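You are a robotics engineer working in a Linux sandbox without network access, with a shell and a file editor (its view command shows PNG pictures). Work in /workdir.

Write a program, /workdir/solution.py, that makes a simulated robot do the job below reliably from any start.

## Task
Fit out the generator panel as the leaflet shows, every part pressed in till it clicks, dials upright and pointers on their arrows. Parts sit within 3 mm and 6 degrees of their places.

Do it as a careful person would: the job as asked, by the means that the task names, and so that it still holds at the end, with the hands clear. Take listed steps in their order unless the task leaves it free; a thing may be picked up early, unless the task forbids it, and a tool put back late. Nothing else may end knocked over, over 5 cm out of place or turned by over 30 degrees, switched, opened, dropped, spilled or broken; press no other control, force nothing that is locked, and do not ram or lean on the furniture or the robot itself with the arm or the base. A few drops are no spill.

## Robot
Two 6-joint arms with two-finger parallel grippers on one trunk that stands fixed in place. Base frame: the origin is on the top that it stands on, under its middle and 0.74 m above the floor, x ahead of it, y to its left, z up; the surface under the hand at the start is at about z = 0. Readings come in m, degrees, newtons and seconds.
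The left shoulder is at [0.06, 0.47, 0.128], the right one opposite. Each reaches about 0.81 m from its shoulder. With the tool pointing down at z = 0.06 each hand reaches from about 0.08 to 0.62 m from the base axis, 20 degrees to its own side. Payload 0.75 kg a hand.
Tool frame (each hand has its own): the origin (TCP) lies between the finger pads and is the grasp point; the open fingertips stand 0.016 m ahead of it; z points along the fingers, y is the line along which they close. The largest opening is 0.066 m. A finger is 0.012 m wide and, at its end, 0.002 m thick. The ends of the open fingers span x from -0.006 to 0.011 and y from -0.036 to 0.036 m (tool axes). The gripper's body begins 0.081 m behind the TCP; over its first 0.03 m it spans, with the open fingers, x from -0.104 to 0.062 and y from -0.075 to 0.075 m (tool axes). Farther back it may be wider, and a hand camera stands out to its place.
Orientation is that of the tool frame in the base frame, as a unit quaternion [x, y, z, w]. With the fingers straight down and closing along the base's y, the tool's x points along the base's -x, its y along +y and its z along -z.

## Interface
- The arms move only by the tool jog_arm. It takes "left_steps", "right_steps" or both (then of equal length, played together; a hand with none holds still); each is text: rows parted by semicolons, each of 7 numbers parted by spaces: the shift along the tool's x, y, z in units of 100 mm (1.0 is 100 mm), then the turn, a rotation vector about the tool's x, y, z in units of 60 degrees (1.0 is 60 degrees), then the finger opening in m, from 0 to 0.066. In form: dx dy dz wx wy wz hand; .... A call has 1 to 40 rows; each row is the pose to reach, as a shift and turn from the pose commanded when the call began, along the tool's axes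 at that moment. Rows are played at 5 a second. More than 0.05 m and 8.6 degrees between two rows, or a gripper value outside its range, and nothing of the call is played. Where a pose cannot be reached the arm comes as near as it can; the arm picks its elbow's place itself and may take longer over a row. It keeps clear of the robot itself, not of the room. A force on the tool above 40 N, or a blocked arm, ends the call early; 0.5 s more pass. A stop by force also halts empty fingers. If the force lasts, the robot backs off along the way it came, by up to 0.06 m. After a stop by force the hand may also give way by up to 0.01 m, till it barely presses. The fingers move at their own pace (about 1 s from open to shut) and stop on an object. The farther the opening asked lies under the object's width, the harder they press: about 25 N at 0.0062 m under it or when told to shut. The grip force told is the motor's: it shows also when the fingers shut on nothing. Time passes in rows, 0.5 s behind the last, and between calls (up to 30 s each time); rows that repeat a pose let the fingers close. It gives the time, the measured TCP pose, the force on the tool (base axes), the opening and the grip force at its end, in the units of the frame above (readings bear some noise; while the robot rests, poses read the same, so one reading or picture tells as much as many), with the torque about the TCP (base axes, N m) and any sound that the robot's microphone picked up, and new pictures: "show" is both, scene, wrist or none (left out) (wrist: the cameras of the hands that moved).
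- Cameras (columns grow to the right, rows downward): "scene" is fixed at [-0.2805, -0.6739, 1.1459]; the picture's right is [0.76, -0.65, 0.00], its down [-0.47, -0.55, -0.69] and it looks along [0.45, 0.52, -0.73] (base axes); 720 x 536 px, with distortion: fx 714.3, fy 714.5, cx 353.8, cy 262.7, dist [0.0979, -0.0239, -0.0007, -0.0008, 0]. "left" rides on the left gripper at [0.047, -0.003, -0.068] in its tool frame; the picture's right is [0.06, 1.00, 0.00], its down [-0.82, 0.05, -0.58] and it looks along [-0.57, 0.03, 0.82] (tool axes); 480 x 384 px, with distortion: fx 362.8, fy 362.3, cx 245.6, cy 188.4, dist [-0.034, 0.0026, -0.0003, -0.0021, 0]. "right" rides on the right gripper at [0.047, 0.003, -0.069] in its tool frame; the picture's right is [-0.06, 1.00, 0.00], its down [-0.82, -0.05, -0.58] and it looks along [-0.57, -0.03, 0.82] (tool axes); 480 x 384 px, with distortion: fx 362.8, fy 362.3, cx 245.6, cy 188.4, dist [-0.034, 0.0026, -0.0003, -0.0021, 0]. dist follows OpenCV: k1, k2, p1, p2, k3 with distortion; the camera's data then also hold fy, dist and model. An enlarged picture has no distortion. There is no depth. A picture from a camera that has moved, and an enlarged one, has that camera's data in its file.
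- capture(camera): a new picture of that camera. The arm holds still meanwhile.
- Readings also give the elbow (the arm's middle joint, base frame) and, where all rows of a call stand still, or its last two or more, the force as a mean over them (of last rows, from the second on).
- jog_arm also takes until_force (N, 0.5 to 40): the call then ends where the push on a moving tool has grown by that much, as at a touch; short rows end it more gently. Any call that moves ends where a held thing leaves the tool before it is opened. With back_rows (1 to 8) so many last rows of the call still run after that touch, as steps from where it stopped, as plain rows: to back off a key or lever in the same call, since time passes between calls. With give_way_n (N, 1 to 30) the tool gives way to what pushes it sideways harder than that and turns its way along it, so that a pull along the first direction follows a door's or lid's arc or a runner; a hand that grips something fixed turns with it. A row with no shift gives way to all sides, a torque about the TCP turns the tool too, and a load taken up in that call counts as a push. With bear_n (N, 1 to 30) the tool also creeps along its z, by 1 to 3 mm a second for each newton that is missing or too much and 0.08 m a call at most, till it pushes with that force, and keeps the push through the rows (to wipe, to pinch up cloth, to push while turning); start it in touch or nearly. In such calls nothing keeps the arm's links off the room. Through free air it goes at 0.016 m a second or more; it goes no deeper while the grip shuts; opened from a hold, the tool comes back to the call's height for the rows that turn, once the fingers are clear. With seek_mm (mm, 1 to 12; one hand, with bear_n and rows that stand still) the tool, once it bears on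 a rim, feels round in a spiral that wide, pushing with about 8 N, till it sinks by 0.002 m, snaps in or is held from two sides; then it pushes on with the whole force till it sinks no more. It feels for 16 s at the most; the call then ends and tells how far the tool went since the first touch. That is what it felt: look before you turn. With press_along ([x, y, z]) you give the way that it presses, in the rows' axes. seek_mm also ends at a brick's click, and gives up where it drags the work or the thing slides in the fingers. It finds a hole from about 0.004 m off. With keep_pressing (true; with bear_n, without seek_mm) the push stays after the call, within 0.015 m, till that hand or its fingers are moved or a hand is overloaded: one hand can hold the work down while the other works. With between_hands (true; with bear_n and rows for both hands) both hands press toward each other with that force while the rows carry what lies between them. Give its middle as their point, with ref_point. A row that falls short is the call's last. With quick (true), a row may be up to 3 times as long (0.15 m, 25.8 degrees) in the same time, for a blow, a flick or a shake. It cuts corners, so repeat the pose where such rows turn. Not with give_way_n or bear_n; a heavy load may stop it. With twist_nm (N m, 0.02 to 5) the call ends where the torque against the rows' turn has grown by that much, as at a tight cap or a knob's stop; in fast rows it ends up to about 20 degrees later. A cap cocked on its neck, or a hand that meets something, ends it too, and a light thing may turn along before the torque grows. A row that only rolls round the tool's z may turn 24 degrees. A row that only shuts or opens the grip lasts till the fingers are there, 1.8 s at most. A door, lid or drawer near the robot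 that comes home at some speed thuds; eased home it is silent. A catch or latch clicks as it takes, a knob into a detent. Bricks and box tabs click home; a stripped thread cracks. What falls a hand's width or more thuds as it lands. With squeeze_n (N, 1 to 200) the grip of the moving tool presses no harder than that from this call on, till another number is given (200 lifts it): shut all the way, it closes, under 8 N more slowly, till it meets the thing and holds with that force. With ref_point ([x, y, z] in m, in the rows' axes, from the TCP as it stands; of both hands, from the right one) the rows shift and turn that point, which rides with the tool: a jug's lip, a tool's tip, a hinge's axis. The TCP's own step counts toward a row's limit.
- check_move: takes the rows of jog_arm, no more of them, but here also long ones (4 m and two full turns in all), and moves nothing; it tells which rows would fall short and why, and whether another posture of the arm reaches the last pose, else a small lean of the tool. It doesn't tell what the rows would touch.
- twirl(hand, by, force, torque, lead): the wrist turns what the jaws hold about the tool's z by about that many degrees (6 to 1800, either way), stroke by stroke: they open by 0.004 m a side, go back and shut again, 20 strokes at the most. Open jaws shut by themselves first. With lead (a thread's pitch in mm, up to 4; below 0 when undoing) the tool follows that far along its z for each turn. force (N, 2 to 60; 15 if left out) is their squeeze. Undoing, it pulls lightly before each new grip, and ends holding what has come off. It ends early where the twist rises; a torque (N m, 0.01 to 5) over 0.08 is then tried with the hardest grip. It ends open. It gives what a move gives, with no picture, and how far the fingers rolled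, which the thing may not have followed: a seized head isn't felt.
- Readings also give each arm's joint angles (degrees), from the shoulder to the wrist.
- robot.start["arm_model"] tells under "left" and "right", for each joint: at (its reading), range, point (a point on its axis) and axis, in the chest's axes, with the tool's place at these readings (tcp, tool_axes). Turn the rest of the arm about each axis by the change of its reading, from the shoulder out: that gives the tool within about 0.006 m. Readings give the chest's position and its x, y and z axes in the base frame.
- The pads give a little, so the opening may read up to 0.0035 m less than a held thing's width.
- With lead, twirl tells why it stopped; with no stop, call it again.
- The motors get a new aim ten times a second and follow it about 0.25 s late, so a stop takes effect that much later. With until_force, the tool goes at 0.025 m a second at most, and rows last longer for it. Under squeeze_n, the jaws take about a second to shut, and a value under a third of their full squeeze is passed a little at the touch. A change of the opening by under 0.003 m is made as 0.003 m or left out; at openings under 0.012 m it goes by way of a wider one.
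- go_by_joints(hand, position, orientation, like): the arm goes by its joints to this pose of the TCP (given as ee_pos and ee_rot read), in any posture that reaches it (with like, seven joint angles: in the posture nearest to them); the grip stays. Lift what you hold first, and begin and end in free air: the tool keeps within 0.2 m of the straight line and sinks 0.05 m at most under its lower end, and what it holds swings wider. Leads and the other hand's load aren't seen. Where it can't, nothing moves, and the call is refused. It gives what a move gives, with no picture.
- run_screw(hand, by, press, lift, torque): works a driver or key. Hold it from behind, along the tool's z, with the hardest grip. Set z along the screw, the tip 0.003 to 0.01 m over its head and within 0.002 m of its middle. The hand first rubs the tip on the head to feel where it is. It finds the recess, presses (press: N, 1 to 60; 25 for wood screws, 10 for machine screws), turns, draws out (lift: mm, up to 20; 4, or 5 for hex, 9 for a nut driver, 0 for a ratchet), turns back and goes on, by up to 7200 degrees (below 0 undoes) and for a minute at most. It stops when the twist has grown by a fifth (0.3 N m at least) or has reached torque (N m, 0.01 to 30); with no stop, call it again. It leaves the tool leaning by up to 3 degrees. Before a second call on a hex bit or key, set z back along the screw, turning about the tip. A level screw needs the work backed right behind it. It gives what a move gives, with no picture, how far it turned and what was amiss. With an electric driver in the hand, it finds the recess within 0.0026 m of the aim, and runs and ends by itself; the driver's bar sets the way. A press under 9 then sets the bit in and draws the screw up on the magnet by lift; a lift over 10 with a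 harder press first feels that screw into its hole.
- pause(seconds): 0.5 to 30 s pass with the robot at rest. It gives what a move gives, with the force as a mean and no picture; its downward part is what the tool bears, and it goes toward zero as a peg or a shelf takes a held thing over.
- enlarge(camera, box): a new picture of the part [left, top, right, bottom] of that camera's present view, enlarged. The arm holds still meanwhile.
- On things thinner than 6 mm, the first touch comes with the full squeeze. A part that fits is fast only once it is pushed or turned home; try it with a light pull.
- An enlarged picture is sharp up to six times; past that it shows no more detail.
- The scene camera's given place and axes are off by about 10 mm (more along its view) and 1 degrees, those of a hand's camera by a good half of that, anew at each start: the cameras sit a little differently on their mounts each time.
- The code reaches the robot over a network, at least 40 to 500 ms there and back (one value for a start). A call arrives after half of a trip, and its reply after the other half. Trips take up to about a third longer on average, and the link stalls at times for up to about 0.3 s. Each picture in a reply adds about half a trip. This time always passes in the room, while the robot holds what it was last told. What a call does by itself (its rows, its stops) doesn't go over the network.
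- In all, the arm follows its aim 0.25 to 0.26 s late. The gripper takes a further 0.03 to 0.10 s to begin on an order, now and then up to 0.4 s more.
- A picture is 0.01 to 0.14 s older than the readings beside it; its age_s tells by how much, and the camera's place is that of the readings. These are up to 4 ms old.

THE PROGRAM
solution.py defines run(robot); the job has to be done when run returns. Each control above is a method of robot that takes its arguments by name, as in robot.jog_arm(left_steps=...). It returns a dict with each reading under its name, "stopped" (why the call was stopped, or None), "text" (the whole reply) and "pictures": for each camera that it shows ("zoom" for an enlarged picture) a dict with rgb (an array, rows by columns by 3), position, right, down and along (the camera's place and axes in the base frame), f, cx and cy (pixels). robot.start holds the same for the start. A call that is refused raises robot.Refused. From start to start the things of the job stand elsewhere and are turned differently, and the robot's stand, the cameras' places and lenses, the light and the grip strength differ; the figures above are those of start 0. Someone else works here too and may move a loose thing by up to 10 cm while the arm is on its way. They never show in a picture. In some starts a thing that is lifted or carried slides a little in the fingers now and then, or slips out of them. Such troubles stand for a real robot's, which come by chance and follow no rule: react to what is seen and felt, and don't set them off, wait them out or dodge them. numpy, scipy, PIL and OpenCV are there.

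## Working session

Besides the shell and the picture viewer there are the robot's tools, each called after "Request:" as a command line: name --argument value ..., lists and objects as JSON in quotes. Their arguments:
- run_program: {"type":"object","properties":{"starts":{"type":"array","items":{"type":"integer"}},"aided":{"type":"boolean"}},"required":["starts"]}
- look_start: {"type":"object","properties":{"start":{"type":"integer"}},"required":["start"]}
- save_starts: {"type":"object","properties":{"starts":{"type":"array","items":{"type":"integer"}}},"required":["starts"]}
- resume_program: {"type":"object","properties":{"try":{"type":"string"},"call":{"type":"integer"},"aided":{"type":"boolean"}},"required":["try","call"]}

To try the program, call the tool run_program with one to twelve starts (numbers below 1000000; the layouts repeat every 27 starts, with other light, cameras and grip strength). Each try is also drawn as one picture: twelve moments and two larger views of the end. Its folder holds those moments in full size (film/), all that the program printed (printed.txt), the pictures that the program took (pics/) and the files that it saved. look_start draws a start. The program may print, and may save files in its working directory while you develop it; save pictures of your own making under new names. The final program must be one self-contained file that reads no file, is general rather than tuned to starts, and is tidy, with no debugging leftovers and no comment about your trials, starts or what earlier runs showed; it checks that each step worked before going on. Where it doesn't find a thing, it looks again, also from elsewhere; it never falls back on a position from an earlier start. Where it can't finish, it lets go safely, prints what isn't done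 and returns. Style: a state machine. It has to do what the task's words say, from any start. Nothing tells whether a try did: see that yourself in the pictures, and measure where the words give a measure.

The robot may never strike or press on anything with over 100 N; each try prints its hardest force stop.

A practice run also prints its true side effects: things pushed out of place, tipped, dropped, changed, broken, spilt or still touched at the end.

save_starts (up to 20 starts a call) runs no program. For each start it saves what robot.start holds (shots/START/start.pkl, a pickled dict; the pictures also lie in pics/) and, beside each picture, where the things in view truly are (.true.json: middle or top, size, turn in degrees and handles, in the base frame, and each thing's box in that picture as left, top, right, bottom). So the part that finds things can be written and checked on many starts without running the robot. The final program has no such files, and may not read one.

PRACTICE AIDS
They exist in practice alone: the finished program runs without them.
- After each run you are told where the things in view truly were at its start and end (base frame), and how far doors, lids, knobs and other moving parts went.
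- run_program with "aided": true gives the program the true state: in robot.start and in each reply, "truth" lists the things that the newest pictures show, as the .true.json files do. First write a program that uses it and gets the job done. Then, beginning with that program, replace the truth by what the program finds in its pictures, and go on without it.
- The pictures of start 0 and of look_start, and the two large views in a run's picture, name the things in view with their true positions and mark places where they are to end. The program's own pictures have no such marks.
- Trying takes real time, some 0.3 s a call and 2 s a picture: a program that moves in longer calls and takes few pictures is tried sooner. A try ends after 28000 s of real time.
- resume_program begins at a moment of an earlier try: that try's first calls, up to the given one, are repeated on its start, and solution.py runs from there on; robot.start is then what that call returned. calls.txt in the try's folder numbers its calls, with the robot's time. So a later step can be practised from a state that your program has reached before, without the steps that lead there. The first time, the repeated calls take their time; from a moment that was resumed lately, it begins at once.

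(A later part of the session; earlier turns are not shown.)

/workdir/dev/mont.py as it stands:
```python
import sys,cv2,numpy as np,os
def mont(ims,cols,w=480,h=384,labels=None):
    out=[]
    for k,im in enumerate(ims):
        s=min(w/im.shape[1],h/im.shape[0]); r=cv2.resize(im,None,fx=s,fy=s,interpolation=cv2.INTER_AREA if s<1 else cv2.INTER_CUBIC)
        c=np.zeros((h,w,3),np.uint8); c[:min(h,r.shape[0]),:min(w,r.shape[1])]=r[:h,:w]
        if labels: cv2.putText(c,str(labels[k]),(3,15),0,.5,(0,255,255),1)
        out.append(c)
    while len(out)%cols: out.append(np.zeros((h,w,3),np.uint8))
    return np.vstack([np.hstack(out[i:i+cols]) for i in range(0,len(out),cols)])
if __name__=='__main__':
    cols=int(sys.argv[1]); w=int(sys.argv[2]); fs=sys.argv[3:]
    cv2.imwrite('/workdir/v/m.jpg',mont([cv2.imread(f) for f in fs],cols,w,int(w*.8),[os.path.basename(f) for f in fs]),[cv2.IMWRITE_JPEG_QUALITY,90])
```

```bash
cd /workdir && cat src/e_room.py src/g_plan.py
```

```text
from d_parts import *  # build: drop


# ---------------------------------------------------------------------- room

CELL = 2.5 * MM
CORNER = np.array([-.16, -.72])
PLACES = np.stack(np.broadcast_arrays(CORNER[0] + CELL * np.arange(400)[:, None],
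                                      CORNER[1] + CELL * np.arange(600), 0.), -1).astype(np.float32)
LEVELS = np.r_[0:156:4, 156:420:12] * MM
FARTHEST = 70 * MM
CLUTTER_TOP = 80 * MM
BOARDS_FROM, BOARD_SLOPE, BOARD_TOP = .46, 1.95, .275

# Balls that make up the hand: x, y, z in the tool frame and radius, in mm. A finger's lie along
# its edges, at several distances from its tip, with y from its pad. The body's include a margin.
FINGER_BALLS = np.array([
    (3.7 + across * (4 + widening * back), 1 + thickening * back, 16 - back, 1.2 + .06 * back)
    for back in (1, 8, 16, 25, 34, 43, 53, 65) for across, widening, thickening in (
        (-1, .31, .14), (1, .31, .14), (-1, .14, .38), (0, 0, .38), (1, .14, .38))]) * MM
BODY_BALLS = np.array(
    [(x, y, -74, 7) for x in (-12, 20) for y in (-73, -44, -15, 15, 44, 73)]
    + [(x, y, -95, 7) for x in (-12, 20) for y in (-73, 73)]
    + [(x, y, z, 7) for x, z in ((-102, -95), (-114, -116), (-76, -106), (-76, -130))
       for y in (-19, 19)]
    + [(51, 0, -76, 14), (-15, 0, -115, 36), (-6, 0, -160, 42), (0, 0, -200, 46)]) * MM
FOREARM_RADIUS = 45 * MM
NO_LOAD = np.zeros((0, 4))


@functools.cache
def mounts():
    """The heights of the robot's own feet and post."""
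    heights = np.where(length(PLACES[..., :2]) < 52 * MM, .05, 0)
    heights[length(PLACES[..., :2]) < 36 * MM] = LEVELS[-1]
    for shoulder in SHOULDER.values():
        away = PLACES[..., :2] - shoulder[:2]
        heights[(away[..., 0] < 0) & (np.abs(away[..., 1]) < .055)] = .08
        heights[length(away) < .105] = .156
    return heights


def cells(points):
    """The map's row and column at each point."""
    index = ((points[..., :2] - CORNER) / CELL + .5).astype(int)
    return tuple(np.clip(index[..., k], 0, PLACES.shape[k] - 1) for k in (0, 1))


def stamp(heights, points):
    """Raise the map under the convex body round these points to its top."""
    mask = np.zeros(heights.shape, np.uint8)
    cv2.fillConvexPoly(mask, cv2.convexHull(np.stack(cells(points)[::-1], -1).astype(np.int32)), 1)
    np.maximum(heights, mask * points[:, 2].max(), out=heights)


class Clutter:
    """The heights of the things that are not the job's, carved out by the sight of bare table."""

    def __init__(self):
        self.upper_bound = np.full(PLACES.shape[:2], CLUTTER_TOP, np.float32)
        self.seen, self.paper = np.zeros((2, *PLACES.shape[:2]), bool)

    def carve(self, view, bare, white):
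        def mapped(mask, level):
            grid = np.c_[(0, CELL, 0), (CELL, 0, 0), np.r_[CORNER, level] - view.eye]
            return cv2.warpPerspective(np.uint8(mask), camera @ grid, PLACES.shape[1::-1],
                                       flags=cv2.INTER_NEAREST | cv2.WARP_INVERSE_MAP) > 0

        camera = np.c_[np.eye(3, 2) * view.focal, np.r_[view.centre, 1]] @ view.pose[:3, :3].T
        self.seen |= mapped(view.clear, 0)
        self.paper |= mapped(white * view.clear, 0)
        for level in np.arange(0, CLUTTER_TOP, 8 * MM):
            free = mapped(bare, level)
            self.upper_bound[free] = np.minimum(self.upper_bound[free], level)

    def heights(self):
        """The map of heights. What is large, at the back and white or unseen is a leaning leaflet."""
        taken = np.uint8(self.upper_bound > 0)
        paper = cv2.morphologyEx(taken * (self.paper | ~self.seen), cv2.MORPH_CLOSE, np.ones((31, 31)))
        boards = opened(taken * cv2.dilate(paper, disc(7)), (13, 25))
        behind = np.maximum.accumulate(boards * (PLACES[..., 0] > BOARDS_FROM), axis=0).cumsum(0) * CELL
        things = self.upper_bound * opened(taken * (behind == 0), 3)
        heights = np.maximum(things, np.minimum(behind * BOARD_SLOPE, BOARD_TOP))
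        return np.maximum(cv2.dilate(heights, disc(3)), mounts())


class Room:
    """Tells how far places and arms are from what stands on the table."""

    def __init__(self, heights):
        flat = [cv2.distanceTransform(np.uint8(heights < level + .5 * MM), cv2.DIST_L2, 5)
                for level in LEVELS]
        flat = [np.clip((layer - .5) * np.float32(CELL), 0, FARTHEST) ** 2 for layer in flat]
        self.gaps = np.empty((len(LEVELS),) + heights.shape, np.uint8)
        for k, level in enumerate(LEVELS):
            nearest = flat[k].copy()
            for under in range(k):
                rise = np.float32(level - LEVELS[under + 1])
                if rise < FARTHEST:
                    np.minimum(nearest, flat[under] + rise ** 2, out=nearest)
            self.gaps[k] = np.sqrt(nearest) / MM + .5

    def gap(self, points):
        level = np.interp(points[..., 2], LEVELS[:-1], np.arange(len(LEVELS) - 1))
        under, cell = level.astype(int), cells(points)
        low, high = self.gaps[(under, *cell)], self.gaps[(under + 1, *cell)]
        return (low + (level - under) * (high - low)) * MM

    def clearance(self, side, joints, opening, load=NO_LOAD):
        """How near the arm, with a load of balls in its hand, comes to anything."""
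        tool, elbow, wrist = links(side, joints)
        finger = FINGER_BALLS + (0, opening / 2, 0, 0)
        balls = np.vstack([BODY_BALLS, finger, finger * (1, -1, 1, 1), load])
        centres = carry(tool, balls[:, :3])
        nearest = (self.gap(centres) - balls[:, 3]).min(-1)
        table = (centres[..., :len(BODY_BALLS), 2] - BODY_BALLS[:, 3]).min(-1)
        forearm = wrist[..., None, :] + np.c_[[.2, .4, .6]] * (elbow - wrist)[..., None, :]
        return np.min([nearest, table, self.gap(forearm).min(-1) - FOREARM_RADIUS], 0)


def densely(path, step=1.5 * DEG):
    """The path through joint space, filled in."""
    pieces = [np.linspace(a, b, 2 + int(np.abs(b - a).max() / step))[1:]
              for a, b in zip(path, path[1:])]
    return np.vstack([path[0]] + pieces)


def aloft(arm, joints, height, reach):
    """The nearest posture with the tool at least that high and at most that far out."""
    tool = links(arm.side, joints)[0]
    tool[2, 3] = max(tool[2, 3], height)
    out = (tool[:3, 3] - SHOULDER[arm.side]) * (1, 1, 0)
    ins = max(0, length(out) - reach) + np.arange(0, .15, .01)
    options, margins = arm.solve(frame(-ins[:, None] * unit(out)) @ tool)
    usable = (margins > 0) & (np.abs(options - joints).max(1) < 80 * DEG)
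    return options[usable.argmax()] if usable.any() else joints


def route(room, arm, goal):
    """A short way through joint space that keeps clear of everything."""
    side, start, opening = arm.side, arm.joints, max(arm.grip, arm.opening)
    ways = [[start, goal]] + [
        [start, aloft(arm, start, height, reach), aloft(arm, goal, height, reach), goal]
        for reach in (.6, .42, .3) for height in (.09, .12, .16, .21, .27)]
    best = -np.inf, None
    for way in ways:
        path = densely(way)
        gaps = room.clearance(side, path, opening, arm.load)
        tips = links(side, path)[0][:, :3, 3]
        wanted = np.minimum.reduce([np.full(len(path), 25 * MM)] + [
            gaps[end] - 3 * MM + .12 * length(tips - tips[end]) for end in (0, -1)])
        shortfall = min((gaps - wanted).min(), tips[:, 2].min() - tips[[0, -1], 2].min() + .01)
        if shortfall >= 0:
            return way
        if shortfall > best[0] and gaps.min() >= min(gaps[0], gaps[-1], 8 * MM) - 2 * MM:
            best = shortfall, way
    if best[1] is None:
        raise Trouble(f'no free way for the {side} arm')
    return best[1]
from f_arm import *  # build: drop


# ------------------------------------------------------------------ planning

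PINCH, TIP = np.array([3.7, 0, 11]) * MM, 5 * MM
FINGER_ROOM, TIGHT_ROOM = 16 * MM, 9 * MM
HEADINGS = np.arange(24) * 15 * DEG
LEAST_LEAN, MOST_LEAN, SOCKET_LEAN = -52, 45, 30
ROLLS = (0, -8, 8, -15, 15, -23, 23, -30, 30)
UPRIGHT, LYING, INVERTED = range(3)
LEG_COST = 8

# One way to hold a part at rest: the hand's heading from the part's (an index to HEADINGS),
# its lean in degrees, and a key that is the same wherever the part sits so in the fingers.
Stance = collections.namedtuple('Stance', 'rest offset lean hold')
# Where a held part goes, with the hand's axes there: a spot on the table, or None for its socket.
Landing = collections.namedtuple('Landing', 'spot axis axes')
# One picking up and putting down: the arm, the tool's pose, the part's width between the
# fingers, how much wider they open, and the landing.
Leg = collections.namedtuple('Leg', 'side grasp width spare landing')


def rest_of(pose):
    return UPRIGHT if pose[2, 2] > .8 else INVERTED if pose[2, 2] < -.8 else LYING


def stances(kind):
    """All ways to hold the part: by its sides, its axis at an angle to the fingers, or by its ends."""
    tilt = min(kind.lying, 90)
    for angle in range(-175, 181, 5):
        ways = [(LYING, 0, angle + tilt, 0), (LYING, 12, angle - tilt, 0)]
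        for offset in range(0, 24, 6 if kind.solid.square else 1):
            ways += [(UPRIGHT, offset, angle, offset if kind.face else 0),
                     (INVERTED, offset, angle % 360 - 180, 0)]
        yield from (Stance(rest, offset, lean, (angle, spin)) for rest, offset, lean, spin in ways
                    if LEAST_LEAN <= lean <= MOST_LEAN)
    for offset, lean in itertools.product((6, 18), range(-45, 46, 9)):
        yield Stance(LYING, offset, lean, 'ends')


def width_of(kind, stance):
    return kind.solid.height if stance.hold == 'ends' else kind.width


def grasps(kind, stance, pose, axes):
    """Tool poses with these axes that pinch the part, with the fingertips clear of its ground.

    Also gives by how much they had to stay short for that.
    """
    rise = np.abs(axes[..., 2, :])
    tips = rise @ (TIP, width_of(kind, stance) / 2 + 3 * MM, TIP) + 2 * MM
    pinch = kind.middle if stance.hold == 'ends' else kind.pinch
    if stance.rest == UPRIGHT and abs(stance.lean) <= SOCKET_LEAN:
        pinch = np.maximum(pinch, (tips.max() + MM - kind.seat) * UP)
    place = carry(pose, pinch)[0]
    short = np.maximum(carry(pose, kind.solid.rims[0])[:, 2].min() + tips - place[2], 0)
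    back = UP - axes[..., 2, 1:2] * axes[..., 1]
    return frame(place + back * (short / back[..., 2])[..., None] - axes @ PINCH, axes), short


def awkwardness(room, arm, tools, opening):
    """The cost of working at these tool poses; infinite where the arm cannot."""
    joints, margins = arm.solve(tools)
    costs, able = np.full(margins.shape, np.inf), margins > DEG
    gaps = room.clearance(arm.side, joints[able], min(opening, WIDE_OPEN))
    bend = arm.solve(raised(tools[able], 40 * MM))[0][:, 2]
    costs[able] = (np.where(gaps > 1.5 * MM, 10 * np.exp(-gaps / (5 * MM)), np.inf)
                   + 4 * np.exp(-margins[able] / (4 * DEG)) + 3 * (1 + tools[able][:, 2, 2])
                   + 8 * np.exp((11 * DEG - bend) / (14 * DEG)))
    return costs


class Planner:
    """Finds the cheapest chain of legs that ends with the part in its socket."""

    def __init__(self, arms, room, kind, panel, seat, spots, whim):
        self.arms, self.room, self.kind, self.spots, self.whim = arms, room, kind, spots, whim
        self.stances, self.tables = list(stances(kind)), {}
        self.onward = collections.defaultdict(lambda: (np.inf, None))
        last = [stance for stance in self.stances
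                if stance.rest == UPRIGHT and abs(stance.lean) <= SOCKET_LEAN]
        tools = np.array([grasps(kind, stance, seat, self.axes(stance, bearing(seat[:3, 0])))[0]
                          for stance in last])
        looks_away = np.mean([~panel.covers(seat[:3, 3] - far * tools[:, :3, 0])
                              for far in (.04, .06, .08, .1)], 0)
        extras = 2 * looks_away + [(stance.lean / 12) ** 2 for stance in last] + whim(len(last))
        for side, arm in arms.items():
            costs = awkwardness(room, arm, raised(tools, 6 * MM), kind.width + TIGHT_ROOM)
            for stance, tool, cost in zip(last, tools, costs + extras):
                self.offer(side, stance, cost, Landing(None, UP, tool[:3, :3]))

    @staticmethod
    def axes(stance, heading):
        """The hand's axes in this stance, for a part with this heading."""
        return tool_axes(heading + HEADINGS[stance.offset], stance.lean * DEG)

    def offer(self, side, stance, cost, landing):
        if cost < self.onward[side, stance.hold][0]:
            self.onward[side, stance.hold] = cost, landing

    def attitude(self, stance):
        return turn(1, (stance.rest == LYING) * self.kind.lying * DEG)

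    def table(self, side, stance):
        """The costs of the stance at every spot, for every heading of the part."""
        key = side, stance.rest, stance.lean, stance.hold == 'ends'
        if key not in self.tables:
            pose = self.kind.resting(np.zeros(3), self.attitude(stance))
            tools = grasps(self.kind, stance, pose, tool_axes(HEADINGS, stance.lean * DEG))[0]
            tools[:, :2, 3] = -(tools[:, :3, :3] @ PINCH)[:, :2]
            self.tables[key] = self.whim(len(self.spots))[:, None] + awkwardness(
                self.room, self.arms[side], frame(self.spots)[:, None] @ tools,
                width_of(self.kind, stance) + FINGER_ROOM)
        return np.roll(self.tables[key], -stance.offset, 1)

    def add_a_stop(self, wanted):
        """Allow one more setting down on the way to the socket, for the wanted holds."""
        ways = [(side, stance) for side in self.arms for stance in self.stances
                if stance.rest != INVERTED]
        resting = np.full((2, len(self.spots), len(HEADINGS)), np.inf)
        for side, stance in filter(lambda way: self.is_handy(way[1]), ways):
            onward = self.onward[side, stance.hold][0] + LEG_COST + 3 * (stance.hold == 'ends')
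            if onward < np.inf:
                costs = self.table(side, stance) + onward
                resting[stance.rest] = np.minimum(resting[stance.rest], costs)
        for side, stance in ways:
            if (resting[stance.rest].min() < self.onward[side, stance.hold][0]
                    and (self.is_handy(stance) or (side, stance.hold) in wanted)):
                costs = self.table(side, stance) + resting[stance.rest]
                self.offer(side, stance, costs.min(), self.landing(stance, costs))

    @staticmethod
    def is_handy(stance):
        """Whether the stance is one of those that are weighed for every stop on the way."""
        angle = stance.lean if stance.hold == 'ends' else stance.hold[0]
        return angle % 15 == 0 or 35 <= abs(angle) <= 50 or 130 <= abs(angle) <= 145

    def landing(self, stance, costs):
        spot, heading = np.unravel_index(costs.argmin(), costs.shape)
        axis = turn(2, HEADINGS[heading]) @ self.attitude(stance)[:, 2]
        return Landing(self.spots[spot], axis, self.axes(stance, HEADINGS[heading]))

    def starts(self, pose):
        """For each arm and hold that can take the part at this pose: the cost and the grasp."""
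        kind, rest, options, best = self.kind, rest_of(pose), [], {}
        heading = bearing(pose[:3, 2] if rest == LYING else pose[:3, 0])
        for stance in (stance for stance in self.stances if stance.rest == rest):
            rolls = ROLLS if rest == LYING and stance.hold != 'ends' else ROLLS[:1]
            rolls = np.array(rolls[:1] if kind.solid.square else rolls)
            spins = Rotation.from_rotvec(rolls[:, None] * DEG * pose[:3, 2]).as_matrix()
            tools, shorts = grasps(kind, stance, pose, spins @ self.axes(stance, heading))
            options += [(stance.hold, tool, width_of(kind, stance), abs(roll) / 6)
                        for roll, tool, short in zip(rolls, tools, shorts)
                        if roll == 0 or short < 3 * MM]
        on_panel = carry(pose, kind.middle)[0, 2] > PANEL_TOP
        for side, width, spare in itertools.product(
                self.arms, {option[2] for option in options}, (FINGER_ROOM, TIGHT_ROOM)):
            holds, tools, _, extras = zip(*(option for option in options if option[2] == width))
            costs = (awkwardness(self.room, self.arms[side],
                                 raised(np.array(tools), 6 * MM * on_panel), width + spare)
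                     + extras + self.whim(len(tools))
                     + 2 * (spare == TIGHT_ROOM) + 3 * (width != kind.width))
            for hold, tool, cost in zip(holds, tools, costs):
                if cost < best.get((side, hold), [np.inf])[0]:
                    best[side, hold] = cost, tool, width, spare
        return best

    def first_leg(self, pose):
        """The grasp for the part at this pose, and where to take it."""
        starts = self.starts(pose)
        if not starts:
            raise Trouble(f'the fingers cannot get at the {self.kind.name}')
        wanted = sorted(starts, key=lambda key: starts[key][0])[:6]
        for stops in range(5):
            key = min(starts, key=lambda key: starts[key][0] + self.onward[key][0])
            (cost, *grasp), (onward, landing) = starts[key], self.onward[key]
            if cost + onward < (stops + 1) * (LEG_COST + 2) or not len(self.spots):
                break
            self.add_a_stop(wanted)
        if landing is None:
            raise Trouble(f'no way to bring the {self.kind.name} to its place')
        return Leg(key[0], *grasp, landing)

    def refuge(self, side, tool, hold):
        """The nearest landing on the table for a part that is held in whatever way."""
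        angle, options = np.arctan2(hold[0, 2], -hold[2, 2]), []
        for stance in self.stances:
            by_ends = stance.hold == 'ends'
            askew = 0 if by_ends else abs(wrapped(stance.hold[0] * DEG - angle)) / DEG
            if stance.rest != INVERTED and by_ends == (abs(hold[1, 2]) > .7) and askew < 20:
                costs = self.table(side, stance) + 20 * length(self.spots - tool[:3, 3])[:, None]
                options.append((costs.min(initial=np.inf) + askew, stance, costs))
        cost, stance, costs = min(options, key=lambda option: option[0], default=(np.inf,) * 3)
        if cost == np.inf:
            raise Trouble(f'no free spot for the {self.kind.name}')
        return self.landing(stance, costs)
```

```bash
cd /workdir && cat src/h_scene.py dev/harness.py dev/build.py
```

```text
from g_plan import *  # build: drop


# ------------------------------------------------------- knowing the work top

PANEL_AREA = np.array([.3, .14, PANEL_TOP])


class Bench:
    """The two arms and all that their cameras have found. One arm is out, the other parked."""

    def __init__(self, robot):
        self.arms = {side: Arm(robot, side) for side in SHOULDER}
        self.arm, self.dice = self.arms['right'], np.random.default_rng(0)
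        self.panel, self.clutter = Panel(), Clutter()
        self.loose, self.sightings, self.on_table = [kind for kind, _ in KIT], [], []

    @property
    def clicks(self):
        return sum(arm.clicks for arm in self.arms.values())

    def parts(self):
        """Where the loose parts most likely are."""
        return share_out(self.sightings, self.loose)

    def forget(self, part):
        self.sightings = [other for other in self.sightings if not other.overlaps(part)]

    def room(self, without=None):
        heights = self.clutter.heights()
        if self.panel.pose is not None:
            for points in [carry(self.panel.pose, self.panel.corners)] + self.panel.bodies():
                stamp(heights, points)
        parts = self.parts()
        strays = [stray for stray in self.sightings if not any(stray.overlaps(part, 15 * MM) for part in parts)]
        for part in parts + strays:
            if not (without and part.overlaps(without)):
                stamp(heights, part.outline)
        return Room(heights)

    def free_spots(self, room, kind):
        """Places with room for the part, between things that are known to stand on the table."""
        known = [shoulder[:2] for shoulder in SHOULDER.values()] + self.on_table
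        hull = cv2.convexHull(np.float32(known))
        spots = PLACES[::12, ::12].reshape(-1, 3).astype(float)
        spots = spots[room.gap(spots) > kind.solid.radius + 22 * MM]
        return spots[[cv2.pointPolygonTest(hull, spot[:2].tolist(), True) > .02 for spot in spots]]

    def go(self, room, joints):
        self.arm.follow(route(room, self.arm, joints)[1:])

    def park(self, room):
        home = frame(SHOULDER[self.arm.side] + (.2, 0, .11), tool_axes(0.))
        self.go(room, joints_for(self.arm.side, home))

    def use(self, room, side):
        if side != self.arm.side:
            self.park(room)
            self.arm = self.arms[side]

    def views(self, room, targets, distances, leans, sides=SHOULDER):
        """Pictures of the targets, each from another direction than those before."""
        options = [(side, joints, camera) for side in sides for distance in distances
                   for joints, camera in zip(*self.arms[side].viewpoints(
                       room, targets, distance, leans, self.dice.random()))]
        if not options:
            return
        sides, joints, cameras = map(np.array, zip(*options))
        toward = unit(cameras[:, :3, 3] - np.mean(targets, 0))
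        sight = room.gap(np.mean(targets, 0) + np.c_[[.035, .05, .07, .1]] * toward[:, None]).min(1)
        costs = np.abs(np.arccos(toward[:, 2]) / DEG - 20) / 6 + 8 * np.exp(-sight / (12 * MM))
        while True:
            efforts = np.where(sides == self.arm.side, self.arm.effort(joints), 8)
            best = np.argmin(costs + efforts)
            self.use(room, str(sides[best]))
            if not len(self.arm.load):
                self.arm.grip = WIDE_OPEN
            self.go(room, joints[best])
            costs = costs + 20 * np.exp(-length(toward - toward[best]) / .3)
            yield self.arm.look()

    def find_panel(self):
        """Look over the middle of the table till the panel is found."""
        room, targets = self.room(), PANEL_AREA + lattice(np.full(2, .05), .05).reshape(-1, 3)
        for view in itertools.islice(self.views(room, targets, (.4,), (15, 25, 35), ['left']), 5):
            pose = match_panel(view, self.panel, frame(PANEL_AREA), .22, np.arange(0, 360, 5) * DEG)
            pose, _, share = view.fit(self.panel, pose, doubt((20, 20, 15), (3, 3, 5)), (10, 7, 5, 4, 3, 2, 2))
            log('overview', share, pose[:3, 3] / MM)  # dev
            if share > .6:
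                self.panel.pose = frame(view.meet(view.project(pose[:3, 3]), PANEL_TOP),
                                        turn(2, bearing(pose[:3, 0])))
                return
        raise Trouble('the panel was not found')

    def relocate_panel(self):
        """Look whether the panel has been moved, and if so where to."""
        panel, targets = self.panel, [self.panel.pose[:3, 3]]
        views = self.views(self.room(), targets, (.26, .32), (0, 15, 30), [self.arm.side])
        for view in itertools.islice(views, 4):
            self.arm.hide_load(view)
            pose = match_panel(view, panel, panel.pose, .13, np.arange(-45, 46, 3) * DEG)
            pose, _, share = view.fit(panel, pose, doubt((15, 15, 3), (1, 1, 3)), WIDE_SEARCH)
            log('relocate', 'share %.2f' % share, change_to(pose, panel.pose) / doubt(1, 1))  # dev
            if share > .6:
                pose = frame(view.meet(view.project(pose[:3, 3]), PANEL_TOP),
                             turn(2, bearing(pose[:3, 0])))
                if length(carry(pose, panel.corners) - carry(panel.pose, panel.corners)).max() > 3 * MM:
                    panel.pose = pose
                return
        raise Trouble('the panel was not found again')

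    def calibrate(self, side, records):
        """Learn the arm's errors, and the table's colour, from views of the panel."""
        room, arm, used, colours = self.room(), self.arms[side], [], []
        self.use(room, side)
        targets = carry(self.panel.pose, lattice(np.array([.07, .03]), .035).reshape(-1, 3)[::2])
        around = PLACES[::4, ::4].reshape(-1, 3)
        around = around[self.panel.covers(around, .09) & ~self.panel.covers(around, .04)]
        for _ in range(10):
            joints, cameras = map(np.concatenate, zip(*(
                arm.viewpoints(room, targets, distance, (-15, 0, 15, 30))
                for distance in ((.2, .24, .29) if used else (.27, .32)))))
            novelty = np.min([length((joints - other) * (2, 1.5, 1, 1.5, 1, .5)) for other in used] or [0], 0)
            used.append(joints[np.argmax(3 * novelty - (3 if used else 15) * cameras[:, 2, 2] - arm.effort(joints) / 2)])
            self.go(room, used[-1])
            view = arm.look()
            pose = match_panel(view, self.panel, self.panel.pose, .07, np.arange(-6, 7, 2) * DEG)
            pose, information, share = view.fit(self.panel, pose, doubt(15, 3), WIDE_SEARCH)
            log('calibrate', side, 'share %.2f' % share, change_to(pose, self.panel.pose) / doubt(1, 1))  # dev
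            if share > .6:
                spread = inverse(information) + np.diag(doubt(.3, .15) ** 2)
                records.append((side, arm.read, inverse(view.pose) @ pose, np.linalg.cholesky(inverse(spread)).T))
                self.panel.pose = calibrate(self.arms, records, self.panel.pose)
                pixels = view.project(around)
                colours.append(sample(view.rgb, pixels[view.sees(pixels)]))
            if len(colours) == 6:
                arm.table = np.median(np.vstack(colours), 0)
                return
        raise Trouble(f'the {side} hand did not get enough clear views of the panel')

    def study(self, view, expected=()):
        """Take in the parts and the bare table that the view shows."""
        finder = Finder(view, self.arm.table, self.panel)
        fitted = [carry(self.panel.pose, pose[:3, 3])[0] for _, pose in self.panel.fitted]
        found = [part for part in finder.find(dict.fromkeys(self.loose), [*self.sightings, *expected])
                 if all(length((part.middle - place)[:2]) > 10 * MM for place in fitted)
                 and (part.score > SURE or part.middle[2] < PANEL_TOP)]
        for old in self.sightings:
            again = max((new.score for new in found if new.kind is old.kind and new.overlaps(old)), default=0)
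            old.score *= 0 if again > .75 * old.score else 1 if again else finder.doubt_of(old)
        self.sightings = best_of(found + [old for old in self.sightings if old.score > LIKELY])
        bare = finder.bare * (1 - view.hull(self.panel.box()))
        margin = disc(2 * int(9 * MM * view.focal / view.eye[2]) + 1)
        for part in set(found) & set(self.parts()):
            bare |= cv2.dilate(view.hull(part.outline), margin)
        self.clutter.carve(view, bare, finder.likeness[..., PAINT_NUMBER['white']] > 100)
        self.clutter.upper_bound[self.panel.covers(PLACES, 22 * MM)] = 0
        log('study', self.arm.side, [(p.kind.name, round(float(p.score), 2), round(float(p.pose[2, 2]), 1)) for p in found if p in self.parts()])  # dev
        return found, bare

    def table_spots(self):
        """Places all over the table, as far as the arms reach."""
        spots = PLACES[56:330:12, 160:540:12].reshape(-1, 3).astype(float)
        near = np.min([length((spots - at)[:, :2]) for at in SHOULDER.values()], 0) < .67
        return spots[near & (mounts()[cells(spots)] == 0) & ~self.panel.covers(spots, 10 * MM)]

    def sweeps(self, centre):
        """Sweeps of ever wider circles round the place, on the table and on the panel."""
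        top = carry(self.panel.pose, lattice(PANEL_HALF - 15 * MM, .03).reshape(-1, 3))
        spots = np.vstack([self.table_spots(), top])
        away = np.zeros(len(spots)) if centre is None else length((spots - centre)[:, :2])
        for inner, outer in ((0, .13), (.13, .28), (.28, np.inf)):
            ring = spots[(away >= inner) & (away < outer)]
            if len(ring):
                yield from self.sweep(ring, 1)

    def sweep(self, spots, least):
        """Study view after view till fewer than `least` of the spots remain to be had in one.

        A spot is done once it has shown as bare, or has been in view from two directions.
        """
        room, options, spots = self.room(), [], spots.astype(np.float32)
        targets = PLACES[70:340:28, 170:540:28].reshape(-1, 3) + (*self.dice.uniform(-.03, .03, 2), 0)
        targets = targets[length(targets[:, None] - spots).min(1) < .1]
        for side, arm in self.arms.items():
            joints, cameras = arm.viewpoints(room, targets, .3, (-15, 0, 18, 35), self.dice.random())
            options += [(side, *option, arm.would_see(option[1], spots)) for option in zip(joints, cameras)]
        sides, joints, cameras, covered = map(np.array, zip(*options))
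        needs = np.ones(len(spots))
        while True:
            gains = covered @ needs
            efforts = np.where(sides == self.arm.side, self.arm.effort(joints), 10)
            best = np.argmax(gains * (gains >= least) / (efforts + 4))
            if gains[best] < least:
                return
            self.use(room, str(sides[best]))
            self.arm.grip = WIDE_OPEN
            self.go(room, joints[best])
            view = self.arm.look()
            bare = self.study(view)[1]
            done = covered[best].copy()
            needs[done] = np.maximum(needs[done] - .5, 0) * (sample(bare, view.project(spots[done])) == 0)
            covered[np.ix_(length(cameras[:, :3, 3] - view.eye) < .12, done)] = False
            covered[best] = False
            yield


# ---- development harness (never part of the final file)
import pickle as _pk, time as _tm, traceback as _tb, builtins as _bi, io as _io, zlib as _zl, os as _os, resource as _rs
_T0 = _tm.time(); _LOG = None; _REC = None; _OPT = {}
cv2.setNumThreads(1)
def log(*a):
    if _LOG: _bi.print('[%d %.0fs]' % (_REC.n, _REC.t), *a, file=_LOG, flush=True)
def print(*a):
    log('PRINT', *a)
    if not _LOG or not str(a[0]).startswith('Trouble'): _bi.print(*a)
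_SHARED = {('k', k.name): k for k, _ in KIT}; _SHARED.update({('s', k.name): k.solid for k, _ in KIT}); _SHARED.update({'holder': HOLDER, 'shaft': SHAFT})
def _dump(obj):
    ids = {id(v): k for k, v in _SHARED.items()}
    class P(_pk.Pickler):
        def persistent_id(s, o):
            if id(o) in ids: return ids[id(o)]
            if o is _REC: return 'robot'
            if _REC and o is _REC.Refused: return 'refused'
            n = type(o).__name__
            if n in ('generator', 'chain'): return 'none'
            if n == 'View': return ('view', o.pose, o.focal, o.centre, np.packbits(o.clear > .5))
            if n in ('Leg', 'Landing'): return ('tuple', n, tuple(o))
            if n in ('Job', 'Bench', 'Arm', 'Panel', 'Clutter', 'Step', 'Sighting', 'type') and isinstance(o, type) and o.__name__ in globals() and o.__module__ == Job.__module__: return ('class', o.__name__)
    f = _io.BytesIO(); P(f, 4).dump(obj); return _zl.compress(f.getvalue(), 3)
def _load(data):
    class U(_pk.Unpickler):
        def persistent_load(s, k):
            if k == 'robot': return _REC
            if k == 'refused': return _REC.Refused if _REC else Trouble
            if k == 'none': return None
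            if k[0] == 'view':
                v = View(dict(rgb=np.zeros((384, 480, 3), 'u1'), f=k[2], cx=k[3][0], cy=k[3][1]), k[1]); v.clear = np.unpackbits(k[4]).reshape(384, 480).astype('f4'); return v
            if k[0] == 'tuple': return globals()[k[1]](*k[2])
            if k[0] == 'class': return globals()[k[1]]
            return _SHARED[k]
    return U(_io.BytesIO(_zl.decompress(data))).load()
class _Stop(BaseException): pass
def checkpoint(job, state):
    log('== ' + state.__name__, job.steps[0].kind.name if job.steps else '', 'cpu %.0f' % _tm.process_time())
    with open('states.pkl', 'ab') as f: _pk.dump((_REC.n, state.__name__, _dump(job)), f)
    if _OPT.get('hook'): exec(_OPT['hook'], globals(), dict(job=job, state=state))
    if job.prepared and len(job.steps) <= 18 - _OPT.get('steps', 99) or _REC.t > _OPT.get('until', 1e9): raise _Stop()
def keep(tag, view, body, pose):
    with open('keep.pkl', 'ab') as f: _pk.dump((_REC.n, tag, getattr(body, 'name', 'panel'), pose), f)
_look = Arm.look
def _looked(arm):
    v = _look(arm)
    with open('keep.pkl', 'ab') as f: _pk.dump((_REC.n, 'view', arm.side, (v.pose, arm.tool, arm.opening, arm.table)), f)
    return v
Arm.look = _looked
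class _Recorder:
    def __init__(s, robot):
        s.robot, s.start, s.Refused, s.n, s.t = robot, robot.start, robot.Refused, 0, 0
        s.f = open('rec.pkl', 'wb'); _pk.dump(robot.start, s.f)
    def __getattr__(s, name):
        def call(**k):
            r = getattr(s.robot, name)(**k); s.n += 1; s.t = r.get('time_s', s.t)
            lean = {a: b for a, b in r.items() if a != 'pictures'}
            lean['pictures'] = {c: {a: b for a, b in p.items() if a != 'rgb'} for c, p in r.get('pictures', {}).items()}
            _pk.dump((name, k, lean), s.f); s.f.flush()
            odd = [l for l in r['text'].split('\n') if l and not l.startswith(('time_s', 'left_', 'right_', 'chest', 'left joints', 'right joints', 'stops so far'))]
            if name != 'enlarge' and (odd or r.get('stopped')): log('   <', name, ' | '.join(odd)[:330])
            return r
        return call
def _states(run):
    f = open(run + '/states.pkl', 'rb')
    try:
        while 1: yield _pk.load(f)
    except EOFError: pass
def run(robot):
    global _LOG, _REC
    np.set_printoptions(suppress=True, precision=2, linewidth=200)
    _LOG = open('log.txt', 'w'); _REC = _Recorder(robot)
    try:
        if _OPT.get('resume'):
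            n, name, data = [e for e in _states('/workdir/' + _OPT['resume'][0]) if e[0] == _OPT['resume'][1]][0]
            _REC.n = n; job = _load(data); exec(_OPT.get('setup', ''), globals(), dict(job=job)); job.run(getattr(job, _OPT.get('state', name)))
        else:
            job = Job(_REC); job.run(job.prepare)
    except _Stop: pass
    except Exception as e:
        log(_tb.format_exc()); _bi.print('CRASH', repr(e)[:200])
    log('real %.0f s, cpu %.0f s, %d MB' % (_tm.time() - _T0, _tm.process_time(), _rs.getrusage(0).ru_maxrss / 1e3))
# build.py -> final file; build.py "dict(steps=3,resume=('runs/..',n))" -> with harness
import sys,glob
dev=len(sys.argv)>1
s=''.join(''.join(l for l in open(f) if '# build: drop' not in l and (dev or not l.rstrip().endswith('# dev'))) for f in sorted(glob.glob('/workdir/src/*.py')))
if dev:
    s+=open('/workdir/dev/harness.py').read(); open('/workdir/dev/sol.py','w').write(s); s+='_OPT.update(%r)\n'%eval(sys.argv[1])
open('/workdir/solution.py','w').write(s); compile(s,'solution.py','exec'); print(len(s.splitlines()),'lines')
```

```bash
cd /workdir && cp -r src src_031 && cat dev/t_flip3.py dev/t_flip4.py dev/kept.py dev/kk.py dev/sub.py dev/ins.py
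```

```text
from kept import *
D=pickle.load(open('bulbs.pkl','rb')); ims=[]; lab=[]
def flipped(kind,pose): return pose@frame(kind.middle,turn(0,np.pi))@frame(-kind.middle)
def wq(x,w,q):
    o=np.argsort(x); c=np.cumsum(w[o]); return x[o][np.searchsorted(c,q*c[-1])]
out=[]
for run,n,tag,(p,side,pose,tool,opening,table),P in D:
    v=View(pic(p),pose)
    for h in Fingers(opening).hulls: v.cover(carry(tool,h),3)
    if abs(P[2,2])>.5: continue
    # strip
    toward=unit((v.eye-carry(P,BULB.middle)[0])@P[:3,:3]); a0=bearing(toward)
    ang=a0+np.linspace(-60,60,13)*DEG; z=np.r_[np.linspace(2.5,9.5,6),np.linspace(14,21,6)]*MM
    pts=np.stack(np.broadcast_arrays(6.4*MM*np.cos(ang)[:,None],6.4*MM*np.sin(ang)[:,None],z),-1)
    c=sample(v.rgb,v.project(pts@P[:3,:3].T+P[:3,3]))/table; g=np.log(c.mean(-1)); s,w=g[:,:6],g[:,6:]
    warm=np.log(c[...,0]/c[...,2])
    out.append((run,n,tag,toward[2],w.mean()-s.mean(),np.quantile(w,.25)-np.quantile(s,.25),s.std()-w.std(),warm[:,6:].mean()-warm[:,:6].mean(),np.abs(np.diff(s,axis=0)).mean()-np.abs(np.diff(w,axis=0)).mean()))
for tag in('ex','confirm'):
    A=np.array([o[3:] for o in out if o[2]==tag]); print(tag,len(A)); 
    for q in(0,.02,.1,.5,.9): print(q,np.quantile(A,q,axis=0).round(3))
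    print('neg',(A[:,1:]<0).sum(0))
for o in sorted(out,key=lambda o:o[5])[:12]: print(o[:3],np.array(o[3:]))
from kept import *
D=pickle.load(open('bulbs.pkl','rb')); out=[]
for run,n,tag,(p,side,pose,tool,opening,table),P in D:
    v=View(pic(p),pose)
    toward=unit((v.eye-carry(P,BULB.middle)[0])@P[:3,:3])
    if abs(toward[2])<.3: continue
    pts=circle(8)*2*MM+(0,0,.024*(toward[2]>0))
    c=sample(v.rgb,v.project(carry(P,pts)))/table; out.append((run,n,toward[2],np.median(np.log(c[:,0]/c[:,2])),P[2,2]))
for lo,hi in((-1,-.6),(-.6,-.3),(.3,.6),(.6,.8),(.8,1)):
    A=np.array([o[3] for o in out if lo<o[2]<=hi]); print(lo,hi,len(A),np.quantile(A,[0,.05,.2,.5,.8,.95,1]).round(2))
print([(o[0],o[1],round(o[2],2),round(o[3],2)) for o in out if o[2]>.6 and o[3]<.35])
# kept.py run n1 n2 ... -> v/m.jpg : views with the fitted models
import sys; sys.path[:0]=['/workdir/dev']
from sol import *; from sol import _states,_load; from io_ import *; from draw import *; from mont import mont
from builtins import print
np.set_printoptions(suppress=True,precision=2,linewidth=200)
KINDS={k.name:k for k,_ in KIT}
def kept(run):
    f=open(run+'/keep.pkl','rb'); L=[]
    try:
        while 1: L.append(pickle.load(f))
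    except EOFError: pass
    return L
class Run:
    def __init__(s,run):
        s.run=run; s.K=kept(run); V=[e for e in s.K if e[1]=='view']; P=sorted(glob.glob(run+'/pics/*_zoom.png'),key=lambda p:int(p.split('/')[-1].split('_')[0]))[-len(V):]
        s.V={e[0]:(p,e[2],*e[3]) for e,p in zip(V,P)}; s.S=list(_states(run))
    def view(s,n):
        p,side,pose,tool,opening,table=s.V[n]; v=View(pic(p),pose)
        for h in Fingers(opening).hulls: v.cover(carry(tool,h),3)
        v.table,v.tool,v.side=table,tool,side; return v
    def job(s,n): return _load([e for e in s.S if e[0]<=n][-1][2])
    def draw(s,n,k=1.5,marks=True):
        v=s.view(n); im=img(v,k)
        for e in s.K:
            if e[0]==n and e[1]!='view' and marks: dots(im,v,s.job(n).bench.panel if e[2]=='panel' else KINDS[e[2]].solid,e[3],k,(0,255,255) if e[2]=='panel' else (0,0,255))
        return im
if __name__=='__main__':
    R=Run(sys.argv[1]); ns=list(map(int,sys.argv[2:])); c=2 if len(ns)<5 else 3; w=720 if c==2 else 480
    cv2.imwrite('/workdir/v/m.jpg',mont([R.draw(n,w/480) for n in ns],c,w,int(w*.8),ns),[cv2.IMWRITE_JPEG_QUALITY,90])
# kk.py run:n,n,.. run:n.. -> zoomed crops round the fingertips (prefix f for the full view)
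from kept import *
ims=[];lab=[]; full=sys.argv[1]=='f'; args=sys.argv[1+full:]
for a in args:
    r,ns=a.split(':'); R=Run(glob.glob('/workdir/runs/%s_start%s'%tuple(r.split('_')))[0])
    for n in map(int,ns.split(',')):
        n=min(R.V,key=lambda k:abs(k-n)); im=R.draw(n,1 if full else 2); ims.append(im if full else im[150:510,320:680]); lab.append('%s:%d'%(r,n))
cv2.imwrite('/workdir/v/m.jpg',mont(ims,3 if full else 4,480 if full else 360,384 if full else 360,lab),[cv2.IMWRITE_JPEG_QUALITY,88])
def sub(f,a,b,n=1):
    s=open('/workdir/src/'+f).read(); assert s.count(a)>=1,(f,a); open('/workdir/src/'+f,'w').write(s.replace(a,b,n))
# ins.py pattern runs.. : one line per step, with all attempts
import sys,re
pat=sys.argv[1]
for run in sys.argv[2:]:
    row=''; name=None; t0=0
    def flush():
        if row and re.search(pat,row): print(row)
    for l in open(run+'/log.txt'):
        m=re.match(r'\[(\d+) (\d+)s\] (.*)',l)
        if not m: continue
        n,ts,t=m.groups(); t=re.sub(r'\[ +','[',re.sub(' +',' ',t)).strip(); w=t.split()
        v=re.search(r'\[(.*?)\]',t)
        try: v=[float(x) for x in v.group(1).split()]
        except Exception: v=None
        if t.startswith('== '):
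            st=w[1]
            if st=='choose' and (name is None or done): flush(); row='%s@%s %s:'%(run.split('/')[-1].replace('start',''),n,' '.join(w[2:-2])); name=1; done=False
            if st in('search','recover','give_up'): row+=' %s@%s'%(st.upper(),n)
            if st=='insert': row+=' |I@%s'%n
        if t.startswith('leg'): row+=' |'+re.search(r'(left|right) lean \S+',t).group(0).replace(' lean','').replace('left','L').replace('right','R')
        if t.startswith('hold') and (float(w[3])<.7 or abs(v[0])>1 or abs(v[2])>1 or abs(v[4])>2.5): row+=' h%s(%.1f,%.1f,%.0f)'%(w[3][1:],v[0],v[2],v[4])
        if t.startswith('grip') and float(w[2])<.5: row+=' g%s'%w[2][1:]
        if t.startswith('panel') and (float(w[2])<.65 or max(map(abs,v[:2]))>2): row+=' p%s(%.1f,%.1f)'%(w[2][1:],v[0],v[1])
        if t.startswith('at mouth') and max(map(abs,v[:2]))>1: row+=' M(%.1f,%.1f)'%tuple(v[:2])
        if t.startswith('dipped'): row+=' d'+w[1]
        if t.startswith('sought'): row+=' S'+w[1]
        if t.startswith('entered'): row+=' e%s(%.1f,%.1f)'%(w[1],v[0],v[1])+(' t'+w[-1] if float(w[-1])>3 else '')
        if t.startswith('askew') and abs(float(w[1]))>1: row+=' a'+w[1]
        if t.startswith('lowered'): row+=' l'+w[1]
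        if t.startswith('bear'):
            d=[float(x) for x in re.findall(r'\[(.*?)\]',t)[1].split()]; row+=' B%s(%.1f,%.1f,%.1f)'%(w[1],*d[:3])
        if t.startswith('pressed'): row+=' P%s%s'%('!' if 'True' in t else '',w[3])
        if t.startswith('pushed'): row+=' PUSH%s'%('!' if 'True' in t else '')
        if t.startswith('verify'):
            row+=' v%s%s/%s(%.1f,%.1f,%.1f,%.0f)'%('!' if 'True' in t else '',w[3][1:],w[5][1:],*v[:3],v[5]); done='True' in t
        if t.startswith('face'): row+=' f%s/%s'%(w[1][1:],w[3])
        if t.startswith('relocate'): row+=' RELOC'
        if 'passed its limit' in t: row+=' STOP'
        if t.startswith('PRINT'):
            row+=' <<'+t[6:].replace('Trouble: ','')[:50]+'>>'
            if 'No click' in t: done=True
        if t.startswith('== give_up'): done=True
    flush()
```

```bash
cd /workdir && awk -F'[[ ]' '$2>=385&&$2<413' runs/031_start2/log.txt | cut -c1-260; sed -n 388,400p runs/031_start2/calls.txt | cut -c1-200
```

```text
[385 619s] verify True paint 0.29 share 0.80 [-0.26 -0.06 -0.32  0.23 -0.07 -0.  ]
[385 619s] == choose bulb cpu 62
[385 619s] == examine bulb cpu 62
[387 622s] study left [('bulb', 0.25, 0.0)]
[387 622s] == pick bulb cpu 62
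[387 622s] leg bulb [160. -96.   6.] 0.0 right lean -45 roll 0 w 13+16 gap 6.0 [ 0.29 -0.03  0.  ] [0. 0. 1.]
[391 634s] confirm share 0.92 paint 0.38 [ 0.16  0.73 -0.08 -0.   -0.   -6.01]
[395 639s]    < jog_arm stopped in row 2 (right hand): the force on the tool passed its limit at 40 N (the readings are from after the stop); the commanded pose is now the measured one
[396 640s] PRINT Trouble: the right arm was halted: stopped in row 2 (right hand): the force on the tool passed its limit at 40 N (the readings are from after the stop); the commanded pose is now the measured one
[396 640s] == recover bulb cpu 63
[399 644s] == choose bulb cpu 63
[399 644s] == examine bulb cpu 63
[401 648s] study right [('bulb', 0.31, 0.0)]
[401 648s] == pick bulb cpu 64
[401 648s] leg bulb [159. -95.   6.] 0.0 right lean -45 roll 0 w 13+16 gap 5.0 [ 0.29 -0.03  0.  ] [0. 0. 1.]
[403 653s] confirm share 0.00 paint 0.00 [ 3.95  4.78 -3.44  0.   -0.   -9.  ]
[403 653s] PRINT Trouble: the bulb does not show where it was
[403 653s] == recover bulb cpu 65
[406 657s] == choose bulb cpu 65
[406 657s] == examine bulb cpu 65
[408 661s] study right [('bulb', 0.23, -0.0)]
[410 666s] study right [('bulb', 0.36, 0.0)]
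[410 666s] == pick bulb cpu 66
[410 666s] leg bulb [160. -96.   6.] 0.0 right lean -10 roll 0 w 13+16 gap 22.3 [ 0.26 -0.12  0.  ] [0. 1. 0.]
[412 669s] confirm share 0.78 paint 0.68 [-0.43 -0.1  -0.2  -0.   -0.01  0.56]
388 627.3 s jog_arm
389 631.5 s jog_arm
390 633.6 s jog_arm
391 633.7 s enlarge
392 635.6 s jog_arm
393 637.1 s jog_arm
394 638.1 s jog_arm
395 639.1 s jog_arm
396 639.9 s go_by_joints
397 641.0 s jog_arm
398 642.4 s jog_arm
399 643.9 s jog_arm
400 647.7 s jog_arm
```

```bash
cd /workdir && cat dev/calls.py; python3 dev/calls.py runs/031_start2 388 398 | cut -c1-250; ls runs/031_start2 runs/031_start2/film; cat dev/io_.py dev/show.py
```

```text
import sys; sys.path[:0]=['/workdir/dev']
from sol import *; from io_ import *
from builtins import print
np.set_printoptions(suppress=True,precision=1,linewidth=200)
run,a,b=sys.argv[1],int(sys.argv[2]),int(sys.argv[3]); L=rec(run)
n0=int(open(run+'/log.txt').read(9)[1:].split()[0]); n0=0 if n0<=2 else n0
for k,(name,arg,r) in enumerate(L[1:],n0+1):
    if a<=k<=b and name!='enlarge':
        side='left' if 'left_steps' in arg or arg.get('hand')=='left' else 'right'
        rows=arg.get(side+'_steps','').split(';'); T=frame(r[side+'_ee_pos'],Rotation.from_quat(r[side+'_ee_rot']).as_matrix())
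        print(k,name,side,len(rows),'last',' '.join('%.3f'%float(x) for x in rows[-1].split()),'| pos',np.array(r[side+'_ee_pos'])*1e3,'q',joints_for(side,T)/DEG,'F',np.array(r[side+'_ft_force']),'open %.1f'%(r[side+'_opening']*1e3),r['stopped'] or '',{k:v for k,v in arg.items() if k in('bear_n','seek_mm')} or '')
388 jog_arm left 17 last -2.399 2.995 -4.256 -0.258 -0.688 0.791 0.066 | pos [264.4 460.8 239.2] q [  0.3 -30.4 116.2  -3.   92.6  -0.4] F [ 9.6 -0.4  4.5] open 66.0  
389 jog_arm right 18 last 0.179 2.660 1.021 -0.652 0.029 -1.826 0.029 | pos [ 257.4 -211.3  135.7] q [ 34.5   2.8 111.   31.   80.9 -81.6] F [-6.3 -6.8 -0.6] open 29.0  
390 jog_arm right 7 last -0.760 0.119 1.153 -0.172 -0.153 -0.664 0.029 | pos [ 180.4 -113.6   73.9] q [  50.    17.8  109.2   45.3   74.1 -120.9] F [-6.8 -9.5  2.6] open 29.0  
392 jog_arm right 5 last 0.117 0.034 0.331 0.064 -0.010 0.076 0.029 | pos [ 168.2 -105.8   47.1] q [  51.7   18.6  114.6   50.8   65.4 -122.1] F [4.3 3.9 6.6] open 29.0  
393 jog_arm right 4 last 0.070 -0.001 0.083 -0.002 -0.003 0.003 0.029 | pos [ 168.7 -100.8   47.5] q [  51.9   18.7  114.7   52.1   64.3 -123.6] F [ 6.1  6.  20.6] open 29.0  
394 jog_arm right 2 last 0.128 0.028 0.113 -0.019 0.002 0.016 0.029 | pos [168.6 -97.7  47.8] q [  52.    18.8  114.6   53.1   64.  -124.9] F [-0.9  2.3 39.1] open 29.0  
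395 jog_arm right 2 last 0.062 0.050 0.031 -0.021 0.003 0.022 0.029 | pos [168.5 -97.3  48.2] q [  52.    18.8  114.7   53.3   64.  -125.3] F [-0.1 -1.   3.9] open 29.0 stopped in row 2 (right hand): the force on the tool passed its limit at 40 N (th
396 go_by_joints right 1 last  | pos [168.5 -97.2  48.2] q [  52.    18.8  114.7   53.3   63.9 -125.2] F [-2.7 -3.5  1.4] open 29.0  
397 jog_arm right 1 last -0.000 -0.000 0.000 -0.000 -0.000 0.000 0.035 | pos [168.7 -97.5  48.1] q [  52.1   18.7  114.6   53.    63.9 -125. ] F [-1.9 -3.4 -1.1] open 35.0  
398 jog_arm right 4 last -0.131 -0.016 -0.130 0.009 0.002 -0.013 0.035 | pos [168.1 -98.8  56.6] q [  52.    17.5  114.5   52.4   64.8 -123.7] F [-2.4 -0.9 -7.9] open 35.0  
runs/031_start2:
calls.txt
film
film.png
keep.pkl
log.txt
pics
printed.txt
rec.pkl
solution.py
states.pkl

runs/031_start2/film:
00_0s.png
01_58s.png
02_115s.png
03_173s.png
04_267s.png
05_415s.png
06_638s.png
07_831s.png
08_1028s.png
09_1200s.png
10_1478s.png
11_1729s.png
import json,cv2,numpy as np,pickle,glob
def pic(path):
    j=json.load(open(path[:-4]+'.json')); j=j.get('camera',j) if isinstance(j.get('camera'),dict) else j
    z={k:(np.array(v) if isinstance(v,list) else v) for k,v in j.items()}; z['rgb']=cv2.imread(path)[:,:,::-1].copy(); return z
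def rec(run):
    f=open(run+'/rec.pkl','rb'); L=[]
    try:
        while 1: L.append(pickle.load(f))
    except EOFError: pass
    return L
# show.py run [state index] -> v/map.jpg : height map, parts, free spots
import sys; sys.path[:0]=['/workdir/dev']
import sol; from sol import *; from sol import _states,_load
from builtins import print
from mont import mont
def job_at(run,n=None):
    L=list(_states(run)); e=L[-1] if n is None else [e for e in L if e[0]==n][0]
    return _load(e[2])
def draw_map(job):
    b=job.bench; h=b.clutter.heights(); im=cv2.applyColorMap(np.uint8(np.clip(h/.12,0,1)*255),cv2.COLORMAP_VIRIDIS); im[~b.clutter.seen]//=2
    k=2; im=cv2.resize(im,None,fx=k,fy=k,interpolation=0)
    def px(p): return (np.stack(cells(p)[::-1],-1)*k).astype(np.int32)
    cv2.polylines(im,[px(carry(b.panel.pose,b.panel.corners))],1,(255,255,255))
    for s in b.free_spots(b.room(),BULB): cv2.circle(im,tuple(px(s)),1,(0,255,0),-1)
    for p in b.parts(): cv2.fillConvexPoly(im,cv2.convexHull(px(p.outline)),(0,0,255) if p.score>SURE else (0,160,255))
    im=im[::-1,::-1].copy()
    for p in b.parts():
        x,y=px(p.middle); cv2.putText(im,''.join(w[:2] for w in p.kind.name.split())+'%d'%(p.score*100),(im.shape[1]-x-15,im.shape[0]-y-10),0,.4,(255,255,255),1)
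    return im[60:,80:-40]
if __name__=='__main__':
    ims=[draw_map(job_at(r)) for r in sys.argv[1:]]
    cv2.imwrite('/workdir/v/map.jpg',ims[0] if len(ims)==1 else mont(ims,2 if len(ims)<5 else 3,720 if len(ims)<5 else 600,493 if len(ims)<5 else 411,[r[-8:] for r in sys.argv[1:]]))
```

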